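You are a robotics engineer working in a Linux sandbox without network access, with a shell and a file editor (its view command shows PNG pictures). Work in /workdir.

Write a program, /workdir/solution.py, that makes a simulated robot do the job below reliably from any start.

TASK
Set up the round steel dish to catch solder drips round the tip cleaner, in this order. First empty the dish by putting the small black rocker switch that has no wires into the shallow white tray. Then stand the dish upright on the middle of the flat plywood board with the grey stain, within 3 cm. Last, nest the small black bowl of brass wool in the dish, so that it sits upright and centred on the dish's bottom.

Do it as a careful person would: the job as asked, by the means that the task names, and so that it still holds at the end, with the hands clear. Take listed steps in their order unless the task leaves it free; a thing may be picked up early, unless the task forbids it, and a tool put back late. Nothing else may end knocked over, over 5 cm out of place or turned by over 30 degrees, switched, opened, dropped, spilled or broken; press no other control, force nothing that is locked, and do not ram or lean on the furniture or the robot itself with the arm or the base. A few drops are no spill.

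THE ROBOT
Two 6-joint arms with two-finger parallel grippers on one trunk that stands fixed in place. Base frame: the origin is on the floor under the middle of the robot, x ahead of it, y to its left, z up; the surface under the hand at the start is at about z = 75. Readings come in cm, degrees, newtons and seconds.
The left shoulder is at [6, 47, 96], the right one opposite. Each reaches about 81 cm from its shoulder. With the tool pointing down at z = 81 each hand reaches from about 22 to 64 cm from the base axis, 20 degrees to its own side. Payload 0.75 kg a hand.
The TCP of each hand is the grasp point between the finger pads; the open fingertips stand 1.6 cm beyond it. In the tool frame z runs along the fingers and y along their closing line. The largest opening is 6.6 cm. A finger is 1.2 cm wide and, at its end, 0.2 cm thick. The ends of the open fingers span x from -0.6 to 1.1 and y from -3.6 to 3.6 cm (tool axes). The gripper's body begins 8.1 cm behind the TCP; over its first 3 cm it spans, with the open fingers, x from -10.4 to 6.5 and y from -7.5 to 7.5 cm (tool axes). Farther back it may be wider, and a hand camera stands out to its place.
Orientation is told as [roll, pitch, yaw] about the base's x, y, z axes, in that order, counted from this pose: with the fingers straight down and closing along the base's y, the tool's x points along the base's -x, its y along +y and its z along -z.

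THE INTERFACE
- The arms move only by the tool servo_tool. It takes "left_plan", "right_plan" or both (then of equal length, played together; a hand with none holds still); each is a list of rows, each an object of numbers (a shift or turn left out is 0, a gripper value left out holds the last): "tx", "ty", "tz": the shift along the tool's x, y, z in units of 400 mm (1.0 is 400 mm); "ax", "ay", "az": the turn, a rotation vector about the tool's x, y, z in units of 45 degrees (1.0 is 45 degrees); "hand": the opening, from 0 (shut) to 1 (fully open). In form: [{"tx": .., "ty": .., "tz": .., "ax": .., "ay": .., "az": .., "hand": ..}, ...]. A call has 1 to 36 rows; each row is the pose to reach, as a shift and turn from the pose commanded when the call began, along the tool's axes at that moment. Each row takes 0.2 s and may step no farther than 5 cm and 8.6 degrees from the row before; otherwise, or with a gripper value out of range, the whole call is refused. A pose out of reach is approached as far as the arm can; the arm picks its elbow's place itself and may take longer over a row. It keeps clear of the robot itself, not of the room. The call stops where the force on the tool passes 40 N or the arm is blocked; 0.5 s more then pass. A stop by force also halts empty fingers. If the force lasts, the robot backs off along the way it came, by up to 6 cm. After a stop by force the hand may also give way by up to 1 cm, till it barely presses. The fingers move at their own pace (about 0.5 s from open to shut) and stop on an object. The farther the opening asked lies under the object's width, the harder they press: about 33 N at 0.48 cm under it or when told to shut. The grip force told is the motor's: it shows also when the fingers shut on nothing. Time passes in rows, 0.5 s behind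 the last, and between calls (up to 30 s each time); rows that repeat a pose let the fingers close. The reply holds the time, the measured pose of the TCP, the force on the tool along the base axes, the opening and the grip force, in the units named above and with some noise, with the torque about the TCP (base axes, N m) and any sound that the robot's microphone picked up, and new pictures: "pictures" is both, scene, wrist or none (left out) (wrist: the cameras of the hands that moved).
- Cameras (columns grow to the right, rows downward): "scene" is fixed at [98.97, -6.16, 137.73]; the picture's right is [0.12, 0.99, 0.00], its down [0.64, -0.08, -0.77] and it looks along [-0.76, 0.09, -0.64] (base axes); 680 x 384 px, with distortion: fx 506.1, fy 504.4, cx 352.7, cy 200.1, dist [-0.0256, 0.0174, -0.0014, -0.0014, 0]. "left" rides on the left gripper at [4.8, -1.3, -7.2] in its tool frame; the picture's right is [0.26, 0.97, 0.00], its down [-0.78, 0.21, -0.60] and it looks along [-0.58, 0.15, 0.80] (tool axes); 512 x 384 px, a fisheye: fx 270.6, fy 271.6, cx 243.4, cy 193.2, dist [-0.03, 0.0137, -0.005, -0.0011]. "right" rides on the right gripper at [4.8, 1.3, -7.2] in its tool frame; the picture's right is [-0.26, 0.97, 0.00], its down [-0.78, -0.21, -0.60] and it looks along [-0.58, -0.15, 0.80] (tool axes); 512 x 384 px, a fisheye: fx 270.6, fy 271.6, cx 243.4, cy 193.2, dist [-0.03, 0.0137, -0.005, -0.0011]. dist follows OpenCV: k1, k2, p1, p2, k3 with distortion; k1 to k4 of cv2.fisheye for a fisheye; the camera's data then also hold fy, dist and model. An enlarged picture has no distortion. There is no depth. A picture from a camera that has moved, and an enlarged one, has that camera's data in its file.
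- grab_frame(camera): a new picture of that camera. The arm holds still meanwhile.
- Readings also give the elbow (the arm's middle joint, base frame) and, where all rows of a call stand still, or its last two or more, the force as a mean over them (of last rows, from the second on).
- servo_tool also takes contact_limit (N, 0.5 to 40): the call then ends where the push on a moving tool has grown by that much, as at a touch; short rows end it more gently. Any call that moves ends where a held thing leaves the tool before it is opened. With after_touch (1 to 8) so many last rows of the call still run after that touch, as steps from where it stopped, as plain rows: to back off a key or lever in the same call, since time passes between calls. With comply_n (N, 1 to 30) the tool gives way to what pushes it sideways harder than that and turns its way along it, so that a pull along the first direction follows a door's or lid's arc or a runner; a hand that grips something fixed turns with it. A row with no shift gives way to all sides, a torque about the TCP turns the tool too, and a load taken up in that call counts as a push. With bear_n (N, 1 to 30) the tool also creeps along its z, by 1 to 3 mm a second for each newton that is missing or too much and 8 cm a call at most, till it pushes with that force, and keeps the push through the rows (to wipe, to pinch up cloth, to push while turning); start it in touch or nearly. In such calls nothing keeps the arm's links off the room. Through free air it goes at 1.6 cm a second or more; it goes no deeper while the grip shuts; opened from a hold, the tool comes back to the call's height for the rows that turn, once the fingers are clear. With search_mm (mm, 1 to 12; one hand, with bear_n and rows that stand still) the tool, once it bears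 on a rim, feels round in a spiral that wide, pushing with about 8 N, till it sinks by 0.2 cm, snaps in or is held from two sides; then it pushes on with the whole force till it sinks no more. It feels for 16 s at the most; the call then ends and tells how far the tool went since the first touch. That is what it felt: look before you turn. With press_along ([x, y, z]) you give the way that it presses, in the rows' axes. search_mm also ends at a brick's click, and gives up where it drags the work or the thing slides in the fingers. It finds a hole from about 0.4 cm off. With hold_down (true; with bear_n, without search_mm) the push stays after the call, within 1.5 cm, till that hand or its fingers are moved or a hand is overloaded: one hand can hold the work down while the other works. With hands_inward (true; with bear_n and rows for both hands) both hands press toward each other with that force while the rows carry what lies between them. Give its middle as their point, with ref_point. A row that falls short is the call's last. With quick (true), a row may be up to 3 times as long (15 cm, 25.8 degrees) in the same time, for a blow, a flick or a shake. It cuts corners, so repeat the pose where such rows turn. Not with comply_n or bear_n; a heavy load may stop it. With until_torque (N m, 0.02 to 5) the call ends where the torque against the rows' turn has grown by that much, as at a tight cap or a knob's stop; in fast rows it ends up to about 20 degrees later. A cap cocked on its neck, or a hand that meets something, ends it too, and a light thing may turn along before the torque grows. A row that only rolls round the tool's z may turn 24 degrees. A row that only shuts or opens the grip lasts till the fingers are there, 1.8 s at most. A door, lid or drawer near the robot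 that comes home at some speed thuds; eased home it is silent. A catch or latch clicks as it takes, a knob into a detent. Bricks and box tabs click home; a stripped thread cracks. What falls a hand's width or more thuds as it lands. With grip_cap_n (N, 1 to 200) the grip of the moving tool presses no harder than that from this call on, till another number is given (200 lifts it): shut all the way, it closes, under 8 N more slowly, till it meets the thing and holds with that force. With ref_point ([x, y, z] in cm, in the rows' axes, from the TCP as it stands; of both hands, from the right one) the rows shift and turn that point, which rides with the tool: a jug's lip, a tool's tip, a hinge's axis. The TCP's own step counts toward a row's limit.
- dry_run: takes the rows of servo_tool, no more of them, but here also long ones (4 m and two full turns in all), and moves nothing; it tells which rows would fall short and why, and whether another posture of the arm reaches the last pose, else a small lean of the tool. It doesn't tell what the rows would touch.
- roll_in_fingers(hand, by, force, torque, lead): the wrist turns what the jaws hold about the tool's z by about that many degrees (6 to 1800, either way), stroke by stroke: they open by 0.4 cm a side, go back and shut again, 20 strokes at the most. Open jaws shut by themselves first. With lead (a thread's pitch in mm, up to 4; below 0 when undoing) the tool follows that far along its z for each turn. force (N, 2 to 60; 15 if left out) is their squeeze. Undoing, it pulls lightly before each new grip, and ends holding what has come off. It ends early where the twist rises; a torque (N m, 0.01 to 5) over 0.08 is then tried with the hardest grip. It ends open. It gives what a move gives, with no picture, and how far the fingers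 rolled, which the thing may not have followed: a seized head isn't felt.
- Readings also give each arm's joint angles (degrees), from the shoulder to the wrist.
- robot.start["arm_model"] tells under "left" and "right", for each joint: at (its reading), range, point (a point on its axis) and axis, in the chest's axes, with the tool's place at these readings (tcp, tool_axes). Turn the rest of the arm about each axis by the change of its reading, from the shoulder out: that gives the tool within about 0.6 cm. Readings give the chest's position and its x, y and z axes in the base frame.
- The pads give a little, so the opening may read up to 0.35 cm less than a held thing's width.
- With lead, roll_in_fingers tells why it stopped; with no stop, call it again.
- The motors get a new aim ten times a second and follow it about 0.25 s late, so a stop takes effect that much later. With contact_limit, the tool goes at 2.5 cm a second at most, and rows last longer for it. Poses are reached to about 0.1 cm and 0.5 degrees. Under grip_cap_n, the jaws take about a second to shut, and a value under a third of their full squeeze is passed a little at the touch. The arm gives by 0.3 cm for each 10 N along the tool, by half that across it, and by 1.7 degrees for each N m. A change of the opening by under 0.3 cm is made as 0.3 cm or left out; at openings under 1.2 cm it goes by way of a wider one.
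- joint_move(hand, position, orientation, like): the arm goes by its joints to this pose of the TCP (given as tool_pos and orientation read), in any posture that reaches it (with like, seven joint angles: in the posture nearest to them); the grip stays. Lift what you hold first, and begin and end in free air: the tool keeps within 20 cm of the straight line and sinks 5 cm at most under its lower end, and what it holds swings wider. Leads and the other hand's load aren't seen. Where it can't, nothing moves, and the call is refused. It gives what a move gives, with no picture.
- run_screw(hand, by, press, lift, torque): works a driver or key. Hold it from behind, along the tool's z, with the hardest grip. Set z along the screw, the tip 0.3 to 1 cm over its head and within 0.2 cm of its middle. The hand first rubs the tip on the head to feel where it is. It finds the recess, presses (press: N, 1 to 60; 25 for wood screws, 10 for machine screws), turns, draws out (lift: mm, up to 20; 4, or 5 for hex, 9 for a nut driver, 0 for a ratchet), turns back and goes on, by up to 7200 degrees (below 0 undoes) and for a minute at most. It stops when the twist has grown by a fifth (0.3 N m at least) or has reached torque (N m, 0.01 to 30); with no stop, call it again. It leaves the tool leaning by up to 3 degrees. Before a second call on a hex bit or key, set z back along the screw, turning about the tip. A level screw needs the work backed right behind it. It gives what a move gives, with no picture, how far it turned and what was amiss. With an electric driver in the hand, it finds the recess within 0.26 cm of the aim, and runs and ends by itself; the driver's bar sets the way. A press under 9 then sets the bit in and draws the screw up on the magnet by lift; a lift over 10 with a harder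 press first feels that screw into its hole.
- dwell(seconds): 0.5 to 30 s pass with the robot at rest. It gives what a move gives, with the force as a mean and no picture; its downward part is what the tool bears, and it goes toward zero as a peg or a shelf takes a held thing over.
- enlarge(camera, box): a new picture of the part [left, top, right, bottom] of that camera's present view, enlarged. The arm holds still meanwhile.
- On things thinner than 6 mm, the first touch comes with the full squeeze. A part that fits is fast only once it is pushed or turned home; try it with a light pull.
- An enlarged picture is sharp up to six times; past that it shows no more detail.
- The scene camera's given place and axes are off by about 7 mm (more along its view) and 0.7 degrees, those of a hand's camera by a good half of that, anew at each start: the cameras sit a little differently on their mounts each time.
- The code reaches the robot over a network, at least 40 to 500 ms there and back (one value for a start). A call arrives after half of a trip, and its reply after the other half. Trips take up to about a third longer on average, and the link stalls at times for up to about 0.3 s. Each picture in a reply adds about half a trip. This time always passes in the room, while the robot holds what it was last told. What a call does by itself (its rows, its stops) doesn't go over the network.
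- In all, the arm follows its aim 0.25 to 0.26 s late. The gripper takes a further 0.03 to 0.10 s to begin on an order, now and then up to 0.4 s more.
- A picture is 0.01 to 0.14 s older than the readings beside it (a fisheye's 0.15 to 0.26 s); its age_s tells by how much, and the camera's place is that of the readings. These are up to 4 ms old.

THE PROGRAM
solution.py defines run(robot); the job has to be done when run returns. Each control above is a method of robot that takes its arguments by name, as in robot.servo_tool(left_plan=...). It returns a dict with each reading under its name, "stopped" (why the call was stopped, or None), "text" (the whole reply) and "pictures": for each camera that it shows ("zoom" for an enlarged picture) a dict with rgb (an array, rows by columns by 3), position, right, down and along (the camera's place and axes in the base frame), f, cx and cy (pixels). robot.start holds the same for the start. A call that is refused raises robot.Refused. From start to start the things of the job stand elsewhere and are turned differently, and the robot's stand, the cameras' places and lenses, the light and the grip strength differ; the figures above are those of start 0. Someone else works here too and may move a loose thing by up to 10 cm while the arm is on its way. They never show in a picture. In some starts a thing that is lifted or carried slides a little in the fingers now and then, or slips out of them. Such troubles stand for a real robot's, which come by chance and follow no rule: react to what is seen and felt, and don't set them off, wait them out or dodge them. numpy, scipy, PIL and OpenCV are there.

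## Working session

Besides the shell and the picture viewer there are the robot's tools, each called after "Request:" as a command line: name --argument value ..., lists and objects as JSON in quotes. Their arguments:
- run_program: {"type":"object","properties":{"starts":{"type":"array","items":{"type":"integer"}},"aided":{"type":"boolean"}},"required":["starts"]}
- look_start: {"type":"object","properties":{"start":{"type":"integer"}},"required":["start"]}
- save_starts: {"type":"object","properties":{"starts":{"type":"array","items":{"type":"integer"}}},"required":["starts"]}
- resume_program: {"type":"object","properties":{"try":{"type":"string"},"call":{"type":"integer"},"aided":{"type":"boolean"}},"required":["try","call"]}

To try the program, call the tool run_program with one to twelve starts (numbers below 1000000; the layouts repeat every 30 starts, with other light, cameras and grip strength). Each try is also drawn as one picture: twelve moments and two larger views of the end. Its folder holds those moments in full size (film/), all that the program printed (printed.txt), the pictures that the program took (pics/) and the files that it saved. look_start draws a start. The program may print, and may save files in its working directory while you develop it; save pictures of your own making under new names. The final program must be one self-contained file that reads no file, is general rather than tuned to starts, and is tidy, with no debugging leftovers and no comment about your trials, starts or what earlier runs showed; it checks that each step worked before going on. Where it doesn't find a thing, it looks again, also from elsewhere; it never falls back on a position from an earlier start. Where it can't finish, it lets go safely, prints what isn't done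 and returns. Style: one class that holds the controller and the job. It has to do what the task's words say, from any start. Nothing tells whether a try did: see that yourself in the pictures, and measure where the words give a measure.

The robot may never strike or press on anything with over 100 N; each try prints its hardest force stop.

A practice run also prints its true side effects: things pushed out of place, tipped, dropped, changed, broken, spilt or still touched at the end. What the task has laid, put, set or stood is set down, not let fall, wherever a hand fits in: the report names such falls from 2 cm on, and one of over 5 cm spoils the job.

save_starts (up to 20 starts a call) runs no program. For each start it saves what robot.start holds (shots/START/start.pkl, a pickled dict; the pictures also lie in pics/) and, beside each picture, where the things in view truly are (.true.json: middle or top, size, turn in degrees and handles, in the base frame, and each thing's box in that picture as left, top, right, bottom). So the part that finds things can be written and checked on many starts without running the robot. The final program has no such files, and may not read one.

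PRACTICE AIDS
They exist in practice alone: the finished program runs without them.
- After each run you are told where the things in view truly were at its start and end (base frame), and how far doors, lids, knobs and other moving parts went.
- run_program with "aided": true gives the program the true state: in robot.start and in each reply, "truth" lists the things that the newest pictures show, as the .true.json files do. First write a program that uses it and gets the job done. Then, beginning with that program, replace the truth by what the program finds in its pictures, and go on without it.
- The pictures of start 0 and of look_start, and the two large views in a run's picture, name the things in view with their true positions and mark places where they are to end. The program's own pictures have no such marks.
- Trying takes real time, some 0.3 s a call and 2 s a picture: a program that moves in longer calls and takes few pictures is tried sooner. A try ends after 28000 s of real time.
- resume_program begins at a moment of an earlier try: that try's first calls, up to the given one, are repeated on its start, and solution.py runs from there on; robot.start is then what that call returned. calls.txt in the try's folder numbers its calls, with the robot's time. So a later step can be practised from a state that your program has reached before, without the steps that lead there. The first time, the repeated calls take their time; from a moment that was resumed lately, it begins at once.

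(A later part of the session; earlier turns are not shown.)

```bash
cd /workdir; ls; ls src tools runs; cat src/a_head.py src/b_arm.py src/c_move.py
```

```text
__pycache__
pics
runs
shots
solution.py
src
start0
tools
view
runs:
002_start0
003_start0
004_start0
004_start1
004_start2
005_start4
005_start8
006_start1
007_start1
008_start2

src:
a_head.py
b_arm.py
c_move.py
d_cam.py
e_find.py
f_job.py
z_dev.py

tools:
a4.py
a5.py
a6.py
base.py
dev.py
e1.py
e2.py
e3.py
e4.py
fing.py
fingfit.py
ident.py
mk.sh
pnp.py
sheet.py
t1.py
t2.py
t3.py
t4.py
t5.py
t6.py
t7.py
tab.py
tab2.py
"""Set up the steel dish to catch solder drips round the tip cleaner.

The switch goes from the dish into the tray, the dish onto the middle of the
board, and the bowl of brass wool into the dish.

Lengths are in cm and angles in degrees. A pose is a 4 x 4 matrix in the base
frame; the pose of a thing is that of the middle of its underside.
"""
from types import SimpleNamespace

import cv2
import numpy as np
from scipy.optimize import least_squares
from scipy.spatial.transform import Rotation

HANDS = ("left", "right")
SIDE = {"left": 1, "right": -1}
JOINTS = [0, 1, 3, 4, 5, 6]
UP = np.array([0.0, 0.0, 1.0])
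TABLE = 75.0
OPEN = 6.6
BENCH = np.array([46.0, 1.0, TABLE])

# Each thing's radius or half sides, the height of its top edge and of the edge
# that bounds it on the camera's side, how it differs from the wooden table, and
# the least level of that measure just inside its outline.
THINGS = {
    "dish": SimpleNamespace(size=(5.47,), top=4.1, near=4.1, look="grey", level=0.1),
    "tray": SimpleNamespace(size=(5.5, 4.25), top=1.5, near=1.3, look="grey", level=0.3),
    "board": SimpleNamespace(size=(11.0, 7.5), top=1.8, near=1.8, look="light", level=0.8),
    "bowl": SimpleNamespace(size=(3.0,), top=2.8, near=0.0, look="dark", level=-0.6),
    "switch": SimpleNamespace(size=(1.13,), top=2.05, near=0.85, look="dark", level=-0.45),
}
CONTRAST = 0.12

# How far the joints' zeros and the scene camera's pose may be off.
JOINT_DOUBT = np.array([1.2, 0.4, 0.4, 3.0, 1.0, 3.0])
SCENE_DOUBT = np.array([1.0, 1.0, 1.0, 0.7, 0.7, 0.7])

# Friction holds each joint this far behind its aim while it falls or rises.
LAG_FALLING = np.array([-0.1, -1.4, -0.3, -0.1, -0.95, -0.2])
LAG_RISING = np.array([0.1, 0.2, 0.4, 0.05, -0.55, 0.2])

# The point between the pads that grips, in the tool's frame.
PADS = np.array([0.25, 0.0, 0.7])

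# The open finger on the tool's +y side: the edges that the hand's camera sees,
# and corners that enclose it.
FINGER_EDGES = [
    ((1.587, 5.049, -1.989), (0.890, 3.700, 1.352), 14),
    ((0.601, 3.300, 1.692), (0.101, 3.300, 1.698), 5),
    ((-0.245, 3.326, 1.414), (-1.788, 3.738, -2.996), 16),
]
FINGER_HULL = [
    (-0.15, 3.3, 1.7), (0.85, 3.3, 1.7), (0.85, 3.6, 1.7), (-0.15, 3.6, 1.7),
    (-1.8, 3.75, -3.0), (-1.8, 5.5, -3.0), (2.1, 4.0, -3.0), (2.1, 5.6, -3.0),
    (2.2, 4.2, -4.4), (2.2, 5.8, -4.4), (-1.8, 4.4, -7.5), (-1.8, 5.8, -7.5),
]


def frame(shift=(0, 0, 0), turn=(0, 0, 0)):
    """The pose with this place and this rotation vector."""
    pose = np.eye(4)
    pose[:3, :3] = cv2.Rodrigues(np.radians(np.array(turn, float)))[0]
    pose[:3, 3] = shift
    return pose


def nudged(pose, change):
    """The pose shifted, and turned about its own place, along the base axes."""
    result = frame(turn=change[3:]) @ pose
    result[:3, 3] = pose[:3, 3] + change[:3]
    return result


def difference(pose, start):
    """The change that nudges start into pose."""
    turn = Rotation.from_matrix(pose[:3, :3] @ start[:3, :3].T).as_rotvec(degrees=True)
    return np.r_[pose[:3, 3] - start[:3, 3], turn]


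def apply(pose, points):
    return np.asarray(points, float) @ pose[:3, :3].T + pose[:3, 3]


def pointing(point, heading, lean, roll=0.0):
    """The tool's pose with the fingers down, leaning towards heading."""
    return frame(point, heading * UP) @ frame(turn=(0, 180 - lean, 0)) @ frame(turn=roll * UP)


def sample(image, pixels):
    pixels = np.clip(pixels, -1e4, 1e4).astype(np.float32)
    return cv2.remap(image, pixels, None, cv2.INTER_LINEAR)


class DripCatcher:
    """Controller and job."""

    def __init__(self, robot):
        self.robot = robot
        self.reading = robot.start
        self.arms = {hand: self.read_arm(hand) for hand in HANDS}
        self.aim = {hand: self.angles(hand) for hand in HANDS}
        self.mount = {hand: np.eye(4) for hand in HANDS}
        self.error = {camera: np.zeros(6) for camera in HANDS + ("scene",)}
        self.place = {}
        self.sightings = []
        self.held = {}

    # ------------------------------------------------------------ arm model

    def read_arm(self, hand):
        model = self.robot.start["arm_model"][hand]
        chest = np.array(self.robot.start["chest position"])
        axes = np.array(model["axis"])[JOINTS]
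        tool = frame(chest + model["tcp"])
        tool[:3, :3] = Rotation.from_matrix(np.array(model["tool_axes"]).T).as_matrix()
        return SimpleNamespace(
            at=np.array(model["at"])[JOINTS], limits=np.array(model["range"])[JOINTS],
            axes=axes / np.linalg.norm(axes, axis=1, keepdims=True),
            points=np.array(model["point"])[JOINTS] + chest, tool=tool)

    def angles(self, hand):
        return np.array(self.reading[hand + "_joint angles"])[JOINTS]

    def forward(self, hand, angles):
        """The tool's pose at these joint angles, and the joints' axes and places."""
        arm, link, axes, points = self.arms[hand], np.eye(4), [], []
        for axis, point, angle in zip(arm.axes, arm.points, angles - arm.at):
            axes.append(link[:3, :3] @ axis)
            points.append(apply(link, point))
            joint = frame(turn=axis * angle)
            joint[:3, 3] = point - joint[:3, :3] @ point
            link = link @ joint
        return link @ arm.tool, np.array(axes), np.array(points)

    def inverse(self, hand, goal, angles):
        """The joint angles near the given ones that bring the tool closest to goal."""
        for _ in range(30):
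            pose, axes, points = self.forward(hand, angles)
            jacobian = np.c_[np.radians(np.cross(axes, pose[:3, 3] - points)), axes]
            step = np.linalg.solve(jacobian @ jacobian.T + 1e-4 * np.eye(6),
                                   jacobian @ difference(goal, pose))
            angles = angles + step * min(1.0, 20.0 / max(np.abs(step).max(), 1e-9))
            if np.abs(step).max() < 0.005:
                break
        return angles

    def told_pose(self, hand):
        pose = frame(self.reading[hand + "_tool_pos"])
        turn = Rotation.from_euler("xyz", self.reading[hand + "_orientation"], degrees=True)
        pose[:3, :3] = turn.as_matrix() @ np.diag([-1.0, 1.0, -1.0])
        return pose

    def correction(self, hand, angles, error):
        """What takes a told pose to the true one if the joint readings are off by error."""
        true, told = self.forward(hand, angles + error)[0], self.forward(hand, angles)[0]
        return true @ np.linalg.inv(told)

    def tool(self, hand):
        return self.correction(hand, self.angles(hand), self.error[hand]) @ self.told_pose(hand)

    def opening(self, hand):
        return self.reading[hand + "_grip_width"]

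    # --------------------------------------------------------------- motion

    def follow(self, hand, poses):
        """Run the tool through these poses, one a row, leading each joint by its lag."""
        error, angles = self.error[hand], self.angles(hand)
        lag, aims = self.aim[hand] - angles, []
        for pose in poses:
            wanted = self.inverse(hand, pose, angles + error) - error
            lag = np.where(wanted > angles + 0.01, np.maximum(lag, LAG_RISING), lag)
            lag = np.where(wanted < angles - 0.01, np.minimum(lag, LAG_FALLING), lag)
            angles = wanted
            aims.append(wanted + lag)
        for first in range(0, len(aims), 36):
            origin, rows = np.linalg.inv(self.forward(hand, self.aim[hand])[0]), []
            for aim in aims[first:first + 36]:
                step = difference(origin @ self.forward(hand, aim)[0], np.eye(4))
                values = (step / [40, 40, 40, 45, 45, 45]).tolist()
                rows.append(dict(zip(("tx", "ty", "tz", "ax", "ay", "az"), values)))
            self.reading = self.robot.servo_tool(**{hand + "_plan": rows})
            self.aim[hand] = self.angles(hand) if self.reading["stopped"] else aim
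            if self.reading["stopped"]:
                return False
        return True

    def line(self, hand, goal, pace):
        """Poses from here to goal that start and end gently, at most pace (cm) apart."""
        start = self.tool(hand)
        change = difference(goal, start)
        length = max(np.linalg.norm(change[:3]), np.linalg.norm(change[3:]) / 2.5)
        share = np.linspace(0, 1, int(1.5 * length / pace) + 3)[1:]
        return [nudged(start, change * s * s * (3 - 2 * s)) for s in share]

    def move(self, hand, goal, pace=2.0, within=None):
        """Go straight to goal; with within (cm), close in on it. Returns how far off it ends."""
        for _ in range(4):
            free = self.follow(hand, self.line(hand, goal, pace))
            off = np.linalg.norm(difference(goal, self.tool(hand)) * [1, 1, 1, 0.05, 0.05, 0.05])
            if not free or within is None or off < within or off > 1.2:
                break
        return off

    def grip(self, hand, width, force=200):
        rows = [{"hand": width / OPEN}] * 2
        self.reading = self.robot.servo_tool(**{hand + "_plan": rows}, grip_cap_n=force)

    def strain(self, hand, pose):
        """How awkward a pose is for an arm: about 0 when easy, over 10 when out of reach."""
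        arm = self.arms[hand]
        upper, fore, tool = np.linalg.norm(
            np.diff(np.vstack([arm.points[[1, 2, 4]], arm.tool[:3, 3]]), axis=0), axis=1)
        x, y, z = apply(pose, -tool * UP) - arm.points[1]
        span = np.linalg.norm([x, y, z])
        slope = np.arccos(min((span ** 2 + fore ** 2 - upper ** 2) / (2 * span * fore), 1.0))
        slope -= np.arcsin(z / span)
        heading = frame(turn=np.degrees(np.arctan2(y, x)) * UP)
        ahead, aside, above = (heading @ frame(turn=(0, np.degrees(slope), 0)))[:3, :3].T @ pose[:3, 2]
        bend, twist = np.degrees([np.arccos(ahead), np.arctan2(aside, -above)])
        roll = np.degrees(np.arccos(np.clip(-heading[:3, 0] @ pose[:3, 0], -1, 1)))
        return (max(span - upper - fore + 3.3, 0) ** 2 * 2 + (max(22 - bend, 0) / 8) ** 2
                + (twist / 50) ** 2 + (roll / 150) ** 2 + (max(roll - 105, 0) / 10) ** 2)

    def heading(self, hand, point):
        x, y, _ = point - self.arms[hand].points[1]
        return np.degrees(np.arctan2(y, x))

    def park(self, hand):
        """Lift the hand clear of the things and out of the cameras' way."""
        tool = self.tool(hand)
        if tool[2, 3] < TABLE + 10:
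            self.move(hand, tool @ frame(UP * (TABLE + 11 - tool[2, 3]) / tool[2, 2]), 1.0)
        point = np.array([26.0, SIDE[hand] * 30.0, TABLE + 27])
        if np.linalg.norm(self.tool(hand)[:3, 3] - point) > 3:
            self.move(hand, pointing(point, self.heading(hand, point), 0))

    def look_at(self, hand, point, roll=0.0):
        """Hold the hand high with its camera on point, and take a picture."""
        shoulder, heading = self.arms[hand].points[1], self.heading(hand, point)
        distance = np.linalg.norm((point - shoulder)[:2])
        out = np.clip(distance - 6, 25, 52)
        lean = np.clip(np.degrees(np.arctan2(distance - 4 - out, 37)), 0, 30)
        wrist = apply(frame([*shoulder[:2], TABLE + 38], heading * UP), [out, 0, 0])
        self.move(hand, pointing(wrist, heading, lean, roll) @ frame(20 * UP))
        return self.look(hand)
```

```bash
cd /workdir; cat src/d_cam.py src/e_find.py
```

```text
    # -------------------------------------------------------------- cameras

    def make_view(self, camera, picture):
        """A picture with its camera's pose, its colour measures and its usable pixels."""
        told = frame(picture["position"])
        told[:3, :3] = Rotation.from_matrix(
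            np.c_[picture["right"], picture["down"], picture["along"]]).as_matrix()
        view = SimpleNamespace(
            camera=camera, told=told, model=picture.get("model"), dist=picture.get("dist"),
            focal=np.array([picture["f"], picture.get("fy", picture["f"])]),
            centre=np.array([picture["cx"], picture["cy"]]),
            angles=self.angles(camera) if camera in HANDS else None)
        view.pose = self.camera_pose(view, self.error[camera])

        red, green, blue = cv2.split(cv2.GaussianBlur(picture["rgb"].astype(np.float32), (0, 0), 0.8))
        wood = (red > 60) & (green < 0.92 * red) & (blue < 0.8 * green)
        wood = wood if wood.mean() > 0.01 else red > 0
        level, tint = np.median(red[wood]), np.median(blue[wood] / red[wood])
        red, grey = red / level, (blue - tint * red) / level
        view.looks = {"dark": -red, "grey": grey, "light": red - 2 * np.maximum(grey - 0.1, 0)}

        free = (picture["rgb"].max(axis=2) > 2).astype(np.uint8)
        free = cv2.morphologyEx(free, cv2.MORPH_CLOSE, np.ones((15, 15)))
        for part in self.robot_parts(camera):
            if (apply(np.linalg.inv(view.pose), part)[:, 2] > -3).all():
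                pixels = np.clip(self.project(view, part), -3000, 3000).astype(np.int32)
                cv2.fillConvexPoly(free, cv2.convexHull(pixels), 0)
        view.free = cv2.erode(free, np.ones((7, 7)), borderValue=0).astype(np.float32)
        return view

    def camera_pose(self, view, error):
        if view.camera == "scene":
            return nudged(view.told, error)
        return self.correction(view.camera, view.angles, error) @ view.told @ self.mount[view.camera]

    def robot_parts(self, camera):
        """Convex point sets that enclose what of the robot may block this camera."""
        box = np.array(np.meshgrid([-1, 1], [-1, 1], [-1, 1])).reshape(3, -1).T
        parts = []
        for hand in (camera,) if camera in HANDS else HANDS:
            tool = self.tool(hand)
            finger = np.array(FINGER_HULL) + [0, (self.opening(hand) - OPEN) / 2, 0]
            finger = np.vstack([finger, ((finger[:, None] + finger) / 2).reshape(-1, 3)])
            parts += [apply(tool, finger), apply(tool, finger * [1, -1, 1])]
            if camera == "scene":
                parts += [apply(tool, box * [3.0, 7.5, 2.0] + [0, 0, -9.0]),
                          apply(tool, box * [8.5, 3.0, 4.0] + [-2, 0, -11.0])]
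                joints = self.forward(hand, self.angles(hand) + self.error[hand])[2][[1, 2, 4]]
                joints = np.vstack([joints, apply(tool, [0, 0, -12.0])])
                parts += [np.vstack([a + 3.5 * box, b + 3.5 * box]) for a, b in zip(joints, joints[1:])]
        return parts

    @staticmethod
    def project(view, points, pose=None):
        pose = view.pose if pose is None else pose
        x, y, z = np.moveaxis((points - pose[:3, 3]) @ pose[:3, :3], -1, 0)
        k = view.dist
        if view.model == "fisheye":
            radius = np.hypot(x, y) + 1e-9
            angle = np.arctan2(radius, z)
            bent = np.polyval([k[3], k[2], k[1], k[0], 1], np.minimum(angle, 1.3) ** 2)
            a, b = x * angle * bent / radius, y * angle * bent / radius
        else:
            a, b = x / np.maximum(z, 1e-3), y / np.maximum(z, 1e-3)
            if k is not None:
                r2 = a * a + b * b
                bent = 1 + r2 * (k[0] + r2 * (k[1] + r2 * k[4]))
                a, b = (a * bent + 2 * k[2] * a * b + k[3] * (r2 + 2 * a * a),
                        b * bent + 2 * k[3] * a * b + k[2] * (r2 + 2 * b * b))
        return np.stack([a, b], axis=-1) * view.focal + view.centre

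    def look(self, camera):
        return self.make_view(camera, self.robot.grab_frame(camera=camera)["pictures"][camera])

    def zoom(self, centre, reach):
        """The scene camera's enlarged view of what lies within reach of centre."""
        angle = np.radians(np.arange(0, 360, 15))
        ring = centre + reach * np.c_[np.cos(angle), np.sin(angle), 0 * angle]
        whole = self.make_view("scene", self.robot.start["pictures"]["scene"])
        pixels, size = self.project(whole, np.vstack([ring, ring + 4 * UP])), whole.free.shape[::-1]
        low = np.clip(pixels.min(axis=0), 0, np.subtract(size, 40))
        high = np.clip(pixels.max(axis=0), low + 39, size)
        reply = self.robot.enlarge(camera="scene", box=[int(value) for value in (*low, *high)])
        return self.make_view("scene", reply["pictures"]["zoom"])

    # ------------------------------------------------------- finding things

    @staticmethod
    def footprint(name):
        """Points round a thing's outline, and the outward direction at each."""
        size = THINGS[name].size
        if len(size) == 1:
            angle = np.radians(np.arange(0, 360, 5))
            outward = np.c_[np.cos(angle), np.sin(angle), 0 * angle]
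            return size[0] * outward, outward
        along = np.tile(np.linspace(-0.8, 0.8, 14), 4)[:, None]
        outward = np.repeat([[1.0, 0, 0], [0, 1, 0], [-1, 0, 0], [0, -1, 0]], 14, axis=0)
        return (outward + along * np.cross(UP, outward)) * [*size, 0], outward

    def outline(self, view, name, pose):
        """The edge points of a thing that bound it in this view, and their tangents."""
        points, outward = self.footprint(name)
        eye = apply(np.linalg.inv(pose), view.pose[:3, 3])
        facing = ((eye - points) * outward).sum(axis=1) > 0
        points[:, 2] = np.where(facing, THINGS[name].near, THINGS[name].top)
        return points, np.cross(UP, outward)

    def detect(self, view, name, centre, reach):
        """The standing pose within reach of centre whose outline the picture bears out best."""
        thing, cell = THINGS[name], 0.2
        rim, count = int(np.linalg.norm(thing.size) / cell) + 2, 2 * int(reach / cell) + 1
        steps = cell * np.arange(-(count // 2) - rim, count // 2 + rim + 1)
        x, y = np.meshgrid(centre[0] + steps, centre[1] + steps, indexing="ij")
        layers = []
        for height in (thing.top, thing.near):
            pixels = self.project(view, np.dstack([x, y, 0 * x + centre[2] + height]))
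            plan = cv2.GaussianBlur(sample(view.looks[thing.look], pixels), (0, 0), 1.0)
            slope = np.array(np.gradient(-plan)) * (cv2.dilate(plan, np.ones((5, 5))) > thing.level)
            free = cv2.erode(sample(view.free, pixels), np.ones((3, 3)))
            layers.append((slope * free / np.maximum(np.hypot(*slope), 0.25 * CONTRAST), free))
        maps = []
        for angle in np.radians(np.arange(0, 360, 5)):
            c, s = np.float32(np.cos(angle)), np.float32(np.sin(angle))
            far, near = (np.array([c * slope[0] + s * slope[1], free]) for slope, free in layers)
            maps.append(np.where((view.pose[0, 3] - x) * c + (view.pose[1, 3] - y) * s > 0, near, far))

        points, outward = self.footprint(name)
        best = (-1.0, frame(centre))
        for yaw in range(0, 180, 5) if len(thing.size) == 2 else [0]:
            cells = np.rint(apply(frame(turn=yaw * UP), points) / cell).astype(int) + rim
            ways = np.rint((np.degrees(np.arctan2(outward[:, 1], outward[:, 0])) + yaw) / 5).astype(int)
            total = sum(maps[way % 72][:, i:i + count, j:j + count] for (i, j, _), way in zip(cells, ways))
            score = total[0] / (np.maximum(total[1], 0.4 * len(points)) + 0.1 * len(points)) * 1.1
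            i, j = np.unravel_index(score.argmax(), score.shape)
            if score[i, j] > best[0]:
                best = (score[i, j], frame([x[i + rim, 0], y[0, j + rim], centre[2]], yaw * UP))
        return best

    def trace(self, view, look, pose, points, tangents, width):
        """The picture's edges within width (cm) of these outline points."""
        places = apply(pose, points)
        pixels = self.project(view, places)
        along = self.project(view, apply(pose, points + 0.01 * tangents)) - pixels
        across = along[:, ::-1] * [-1, 1] / np.linalg.norm(along, axis=1, keepdims=True)
        scale = view.focal[0] / np.linalg.norm(places.mean(axis=0) - view.pose[:3, 3])
        width = max(width * scale, 1.5)
        steps = np.arange(-width - 2, width + 2.01, 0.25)
        lines = pixels[:, None] + steps[:, None] * across[:, None]
        profile = sample(view.looks[look], lines)
        free = sample(view.free, lines) > 0.99
        fall = (profile[:, :-10] - profile[:, 10:]) * (free[:, :-10] & free[:, 10:])
        steps = steps[5:-5]
        peak = (np.minimum(fall, 4 * CONTRAST) + 0.1 * fall) * np.exp(-0.5 * (steps / width) ** 2)
        close = np.abs(steps - steps[peak.argmax(axis=1), None]) <= 2
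        strength = (fall * close).max(axis=1)
        weight = np.maximum(fall * close - 0.6 * strength[:, None], 0) + 1e-9
        edges = pixels + across * (weight @ steps / weight.sum(axis=1))[:, None]
        seen = free[:, len(steps) // 2 - 3:len(steps) // 2 + 14].all(axis=1)
        found = seen & (strength > 0.35 * CONTRAST)
        return SimpleNamespace(view=view, points=points[found], edges=edges[found], across=across[found],
                               seen=seen.mean(), share=1 / len(points), noise=0.3 + 0.015 * scale)

    def misfit(self, trace, pose, camera=None):
        pixels = self.project(trace.view, apply(pose, trace.points), camera)
        return ((pixels - trace.edges) * trace.across).sum(axis=1) / trace.noise

    def fit(self, views, look, outline, guess, doubt, widths=(0.6, 0.3, 0.15)):
        """Fit an outline to the views' edges; doubt tells how far guess may be off."""
        change = np.zeros(6)
        for width in widths:
            pose = nudged(guess, change)
            traces = [self.trace(view, look, pose, *outline(view, pose), width) for view in views]

            def residuals(change):
                pose = nudged(guess, change)
                edge = np.concatenate([self.misfit(trace, pose) for trace in traces])
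                return np.r_[np.sign(edge) * np.sqrt(np.log1p(edge ** 2)), 2 * change / doubt]

            change = least_squares(residuals, change, method="lm", x_scale=doubt, ftol=1e-4).x
        pose = nudged(guess, change)
        agreed = sum((np.abs(self.misfit(trace, pose)) < 2).sum() * trace.share for trace in traces)
        seen = sum(trace.seen for trace in traces)
        return SimpleNamespace(pose=pose, traces=traces, seen=seen, support=agreed / max(seen, 0.4))

    def fit_thing(self, views, name, guess, doubt):
        return self.fit(views, THINGS[name].look, lambda view, pose: self.outline(view, name, pose),
                        guess, np.array(doubt, float))

    def fit_mount(self, view):
        """Find how a hand's camera sits on its mount from the outline of the open fingers."""
        points, tangents = [], []
        for side in (1, -1):
            for start, end, count in FINGER_EDGES:
                line = np.linspace(start, end, count) + [0, (self.opening(view.camera) - OPEN) / 2, 0]
                points.append(line * [1, side, 1])
                tangents.append(np.gradient(line, axis=0) * [side, 1, side])
        to_camera = np.linalg.inv(view.pose) @ self.tool(view.camera)
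        points, tangents = apply(to_camera, np.vstack(points)), np.vstack(tangents) @ to_camera[:3, :3].T
        bare = SimpleNamespace(**{**vars(view), "pose": np.eye(4), "free": np.ones_like(view.free)})

        along = self.project(bare, points + 0.01 * tangents) - self.project(bare, points)
        across = 3 * along[:, ::-1] * [-1, 1] / np.linalg.norm(along, axis=1, keepdims=True)
        shifts = np.stack(np.meshgrid(*[np.linspace(-1, 1, 21)] * 3), axis=-1).reshape(-1, 1, 3)
        pixels, light = self.project(bare, points + shifts), np.log(0.07 - view.looks["dark"])
        score = (sample(light, pixels + across) - sample(light, pixels - across)).mean(axis=1)
        found = self.fit([bare], "dark", lambda *_: (points, tangents), frame(shifts[score.argmax(), 0]),
                         np.full(6, 0.4), widths=(0.3, 0.15, 0.1))
        if found.support > 0.6:
            self.mount[view.camera] = self.mount[view.camera] @ np.linalg.inv(found.pose)
            view.pose = self.camera_pose(view, self.error[view.camera])
        return found

    def calibrate(self):
        """Adjust the joints' zeros and the scene camera's pose till all sightings agree."""
        cameras = list(self.error)
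        things = list({id(place): place for place, _ in self.sightings}.values())
        views = {id(trace.view): trace.view for _, trace in self.sightings}
        doubt = np.r_[JOINT_DOUBT, JOINT_DOUBT, SCENE_DOUBT, np.tile([5.0, 5.0, 20.0], len(things))]

        def unpack(values):
            changes = values[18:].reshape(-1, 3)
            return (dict(zip(cameras, values[:18].reshape(3, 6))),
                    {id(p): nudged(p, np.r_[c[:2], 0, 0, 0, c[2]]) for p, c in zip(things, changes)})

        def residuals(values):
            errors, poses = unpack(values)
            eyes = {key: self.camera_pose(view, errors[view.camera]) for key, view in views.items()}
            edges = [self.misfit(trace, poses[id(place)], eyes[id(trace.view)])
                     for place, trace in self.sightings]
            return np.r_[np.concatenate(edges) / 3, values / doubt]

        values = np.r_[np.concatenate(list(self.error.values())), np.zeros(3 * len(things))]
        for loss, scale in (("soft_l1", 4.0), ("cauchy", 1.0)):
            result = least_squares(residuals, values, loss=loss, f_scale=scale, x_scale=doubt,
                                   ftol=1e-3, max_nfev=20)
            values = result.x
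        self.error, poses = unpack(values)
        for place in things:
            place[:] = poses[id(place)]
        return result
```

```bash
cd /workdir; cat src/f_job.py src/z_dev.py; cat tools/dev.py; cat tools/t7.py; cat tools/mk.sh
```

```text
    def spot(self, view, name, centre, reach, doubt=(2, 2, 0.3, 1, 1, 10)):
        """Find a standing thing within reach of centre in one view, or return None."""
        score, pose = self.detect(view, name, centre, reach)
        if score < 0.6:
            return None
        found = self.fit_thing([view], name, pose, doubt)
        found.score = score
        return found if found.support > 0.5 and found.seen > 0.35 else None

    def get_bearings(self):
        names = ("dish", "tray", "board", "bowl")
        for hand in HANDS:
            self.grip(hand, OPEN)
            self.park(hand)
        view = self.zoom(BENCH, 36)
        for name in names:
            found = self.spot(view, name, BENCH, 32)
            self.place[name] = frame(np.r_[found.pose[:2, 3], TABLE], difference(found.pose, np.eye(4))[5] * UP)
            self.sightings.append((self.place[name], found.traces[0]))
        for hand in HANDS:
            order = ("tray", "dish", "board", "bowl") if hand == "left" else ("board", "bowl", "dish", "tray")
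            for target, roll in zip(order, (0, 35, -35, 0)):
                view = self.look_at(hand, self.place[target][:3, 3], roll)
                self.fit_mount(view)
                for name in names:
                    found = self.spot(view, name, self.place[name][:3, 3], 6, (2, 2, 2, 4, 4, 10))
                    if found:
                        self.sightings.append((self.place[name], found.traces[0]))
            self.park(hand)
        self.calibrate()

    def grasps(self, name):
        """Ways to hold a thing: (cost, the tool's pose in the thing's frame)."""
        for lean in range(0, 41, 4):
            if name == "dish":
                for side in (1, -1):
                    pose = (frame([5.2, 0, 2.9], (0, 11, 0)) @ pointing((0, 0, 0), 90 * side, lean))
                    yield (lean / 18) ** 2, pose @ frame(-PADS)
            else:
                height = (0.4 if name == "switch" else 1.0) + np.cos(np.radians(lean)) + 0.6 * np.sin(np.radians(lean))
                yield (lean / 22) ** 2, pointing(height * UP, 0, lean) @ frame(-PADS)

    def best_pose(self, hand, point, grasp):
        """The least strain and the tool's pose for holding a round thing upright at point."""
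        options = [frame(point, yaw * UP) @ grasp for yaw in self.heading(hand, point) + np.arange(0, 360, 15)]
        return min(((self.strain(hand, pose), pose) for pose in options), key=lambda option: option[0])

    def plan(self, name, start, end):
        options = []
        for hand in HANDS:
            for cost, grasp in self.grasps(name):
                strain, pose = self.best_pose(hand, start, grasp)
                options.append((cost + strain + self.best_pose(hand, end, grasp)[0], hand, pose))
        return min(options, key=lambda option: option[0])

    def carry(self, hand, name, goal, grasp):
        """Take the held thing to goal, rising over what stands in the way."""
        poses = self.line(hand, goal, 1.5)
        return self.follow(hand, poses)

    def bring(self, name, target, floor):
        self.tag = name + " plan"
        if name == "switch":
            centre = self.place["dish"][:3, 3] + 0.4 * UP
            self.place[name] = self.spot(self.zoom(centre, 10), name, centre, 3.5).pose
        start, end = self.place[name][:3, 3].copy(), self.place[target][:3, 3] + floor * UP
        cost, hand, pose = self.plan(name, start, end)
        print("plan", name, hand, cost)
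        for back in (9, 4.5):
            for _ in range(3):
                self.tag = f"{name} hover {back}"
                self.move(hand, pose @ frame(-back * UP), 2.0 if back > 5 else 0.7, 0.3)
                found = self.spot(self.look(hand), name, start, 3) or self.spot(self.zoom(start, 15), name, start, 11)
                shift = found.pose[:3, 3] - start
                start = start + shift * [1, 1, 0]
                pose[:2, 3] += shift[:2]
                if np.linalg.norm(shift[:2]) < 1:
                    break
                cost, hand, pose = self.plan(name, start, end)
        self.tag = name + " grasp"
        self.grip(hand, {"switch": 4.0, "dish": 3.0, "bowl": OPEN}[name])
        self.move(hand, pose @ frame(-3 * UP), 0.5, 0.1)
        self.move(hand, pose, 0.4, 0.12)
        self.spot(self.look(hand), name, start, 2)
        self.grip(hand, 0, {"switch": 15, "dish": 200, "bowl": 20}[name])
        self.held[hand] = name
        grasp = frame(-start) @ self.tool(hand)
        self.look(hand), self.zoom(start, 12)
        self.tag = name + " lifted"
        height = {"switch": 80.2, "dish": 78.2, "bowl": 82.2}[name]
        self.move(hand, frame([*start[:2], height]) @ grasp, 0.7, 0.3)
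        self.look(hand), self.zoom(start + 3 * UP, 12)
        print(self.truth[name], np.r_[start[:2], height])
        goal = self.best_pose(hand, end, grasp)[1]
        self.tag = name + " over"
        self.move(hand, frame((height - end[2]) * UP) @ goal, 1.5, 0.2)
        self.look(hand), self.zoom(end, 16)
        print(self.truth[name], np.r_[end[:2], height])
        self.tag = name + " down"
        self.move(hand, frame(0.5 * UP) @ goal, 0.5, 0.1)
        self.move(hand, goal, 0.2)
        self.look(hand), self.zoom(end, 12)
        self.grip(hand, {"switch": 4.0, "dish": 2.4, "bowl": OPEN}[name])
        del self.held[hand]
        self.tag = name + " released"
        self.move(hand, goal @ frame(-9 * UP), 0.7)
        self.grip(hand, OPEN)
        self.spot(self.look(hand), name, end, 3)
        self.park(hand)
        self.spot(self.zoom(end, 15), name, end, 3)
        self.place[name] = frame(end)

    def run(self):
        self.get_bearings()
        self.bring("switch", "tray", 0.4)
        self.bring("dish", "board", 1.8)
        self.bring("bowl", "dish", 0.4)


import pickle as _pk, time as _tm
np.set_printoptions(linewidth=220, suppress=True, precision=2)
_NAMES={'steel dish':'dish','sleeve tray':'tray','plywood offcut':'board','brass wool tip cleaner':'bowl','spare rocker switch':'switch'}
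class Dev(DripCatcher):
    def __init__(s, robot):
        s.log=[]; s.moves=[]; s.truth={}; s.tag=''; s.calls=0; me=s
        class Spy:
            start=robot.start; Refused=robot.Refused
            def __getattr__(_, name):
                def call(**k):
                    r=getattr(robot,name)(**k); me.calls+=1
                    T={_NAMES[t['name']]:t for t in r.get('truth',[]) or [] if 'centre' in t and t['name'] in _NAMES}
                    if r.get('pictures'):
                        for n,t in T.items():
                            o=me.truth.get(n)
                            if o and n not in me.held.values() and np.linalg.norm(np.subtract(o['centre'],t['centre']))>.25: print('   ## truth',n,o['centre'],'->',t['centre'],'tilt',t['tilt'])
                        me.truth.update(T)
                        cam=k['camera']; pic=dict(list(r['pictures'].values())[0]); pic['rgb']=cv2.imencode('.png',pic['rgb'])[1]
                        me.log.append(dict(tag=me.tag,call=me.calls,cam=cam,pic=pic,reading={a:b for a,b in me.reading.items() if a not in('pictures','truth','arm_model')},truth=T,error={a:b.copy() for a,b in me.error.items()},mount={a:b.copy() for a,b in me.mount.items()},place={a:b.copy() for a,b in me.place.items()},held=dict(me.held)))
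                    if name=='servo_tool': me.moves.append((me.calls,k,{a:b for a,b in r.items() if a not in('pictures','truth')}))
                    if r.get('stopped'): print('   !! stopped',r['stopped'])
                    return r
                return call
        super().__init__(Spy())
        s.truth={_NAMES[t['name']]:t for t in robot.start.get('truth',[]) if 'centre' in t and t['name'] in _NAMES}
    def move(s,hand,goal,pace=2.0,within=None):
        n=s.calls; off=super().move(hand,goal,pace,within)
        print('  [%d] t=%.0f move'%(s.calls,s.reading['time']),hand,goal[:3,3],'lean %.0f'%np.degrees(np.arccos(-goal[2,2])),'n',s.calls-n,'err',difference(s.tool(hand),goal),'q',s.angles(hand).round(),'F',s.reading[hand+'_ft_force'],'w',s.opening(hand))
        return off
    def grip(s,hand,width,force=200):
        super().grip(hand,width,force); print('  [%d] grip'%s.calls,hand,width,force,'->',s.opening(hand),s.reading[hand+'_grasp_force'])
    def calibrate(s):
        t=_tm.time(); o=super().calibrate(); print('  calib',s.error,'n',len(s.sightings),'med %.2f'%(3*np.median(np.abs(o.fun))),'%.1fs'%(_tm.time()-t)); return o
    def spot(s,view,name,*a,**k):
        f=super().spot(view,name,*a,**k); t=s.truth.get(name)
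        print('  [%d] spot'%s.calls,view.camera,name,None if f is None else ('%s sc %.2f seen %.2f sup %.2f'%(f.pose[:3,3],f.score,f.seen,f.support),'' if t is None else 'err %s'%(f.pose[:3,3]-[*t['centre'][:2],t['foot_top_z'][0]])))
        return f
def run(robot):
    d=Dev(robot)
    try: d.run()
    finally: _pk.dump((robot.start,d.log),open('log.pkl','wb')); _pk.dump(d.moves,open('moves.pkl','wb'))
import sys,json,pickle,glob,time
import numpy as np, cv2
np.set_printoptions(linewidth=220,suppress=True,precision=2)
def load(parts=None):
    src=''.join(open(f).read() for f in sorted(glob.glob('/workdir/src/[a-y]_*.py')))
    open('/workdir/view/core.py','w').write(src); sys.path.insert(0,'/workdir/view')
    import core; return core
NAMES={'steel dish':'dish','sleeve tray':'tray','plywood offcut':'board','brass wool tip cleaner':'bowl','spare rocker switch':'switch'}
def tr(L):
    return {NAMES[t['name']]:t for t in L if 'centre' in t and t['name'] in NAMES}
def shot(i):
    s=pickle.load(open(f'/workdir/shots/{i}/start.pkl','rb')); T={}
    for c in ['scene','left','right']: T.update(tr(json.load(open(f'/workdir/shots/{i}/pics/000_{c}.true.json'))['things']))
    return s,T
class Fake:
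    def __init__(s,start): s.start=start
def overlay(c,view,rgb,fits,k=2):
    im=cv2.resize(rgb,None,fx=k,fy=k,interpolation=cv2.INTER_CUBIC)
    m=cv2.resize(view.free,None,fx=k,fy=k)<.5; im[m]=(im[m]*.7+np.array([0,0,70])).astype('u1')
    for name,f in fits:
        P,_=c.outline(view,name,f.pose)
        for u in c.project(view,P@f.pose[:3,:3].T+f.pose[:3,3]):
            if np.abs(u).max()<5000: cv2.circle(im,tuple(int(round(a)) for a in (u+.5)*k-.5),1,(0,255,0),-1)
    return im
def sheet(ims,cols,out='/workdir/view/a.png',W=1800):
    w=max(i.shape[1] for i in ims); h=max(i.shape[0] for i in ims); S=np.zeros((h*((len(ims)+cols-1)//cols),w*cols,3),'u1')
    for k,i in enumerate(ims): S[k//cols*h:k//cols*h+i.shape[0],k%cols*w:k%cols*w+i.shape[1]]=i
    if S.shape[1]>W: S=cv2.resize(S,(W,S.shape[0]*W//S.shape[1]),interpolation=cv2.INTER_AREA)
    cv2.imwrite(out,S[...,::-1])
def runlog(name):
    start,log=pickle.load(open(f'/workdir/runs/{name}/log.pkl','rb'))
    for e in log: e['pic']['rgb']=cv2.imdecode(e['pic']['rgb'],cv2.IMREAD_COLOR)
    return start,log
def replay(K,start,e,c=None):
    c=c or K.DripCatcher(Fake(start)); c.reading=e['reading']; c.error=e['error']; c.mount=dict(e['mount']); c.place=e['place']
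    return c,c.make_view(e['cam'],e['pic'])
def tpos(t): return np.r_[t['centre'][:2],t['foot_top_z'][0]]
from dev import *
K=load(); name=sys.argv[1]; start,log=runlog(name); M=pickle.load(open(f'/workdir/runs/{name}/moves.pkl','rb')); c=K.DripCatcher(Fake(start)); h=sys.argv[2]
X=c.told_pose(h); X[:3,:3]=np.diag([-1.,1,-1]); q0=c.angles(h); qc0=c.inverse(h,X,q0)
for n,k,r in M:
    if h+'_plan' not in k: continue
    row=k[h+'_plan'][-1]; v=np.array([row.get(a,0) for a in ('tx','ty','tz','ax','ay','az')])*[40,40,40,45,45,45]
    X=X@K.frame(v[:3],v[3:]); c.reading=r; q=c.angles(h); qc=c.inverse(h,X,q)
    print('%3d %2d'%(n,len(k[h+'_plan'])),'G' if 'hand' in row else ' ','dq',(q-q0).round(1),'lag',(qc-q).round(1)); q0=q; qc0=qc
#!/bin/sh
cd /workdir; cat src/[a-z]_*.py > solution.py; python3 -m py_compile solution.py
```

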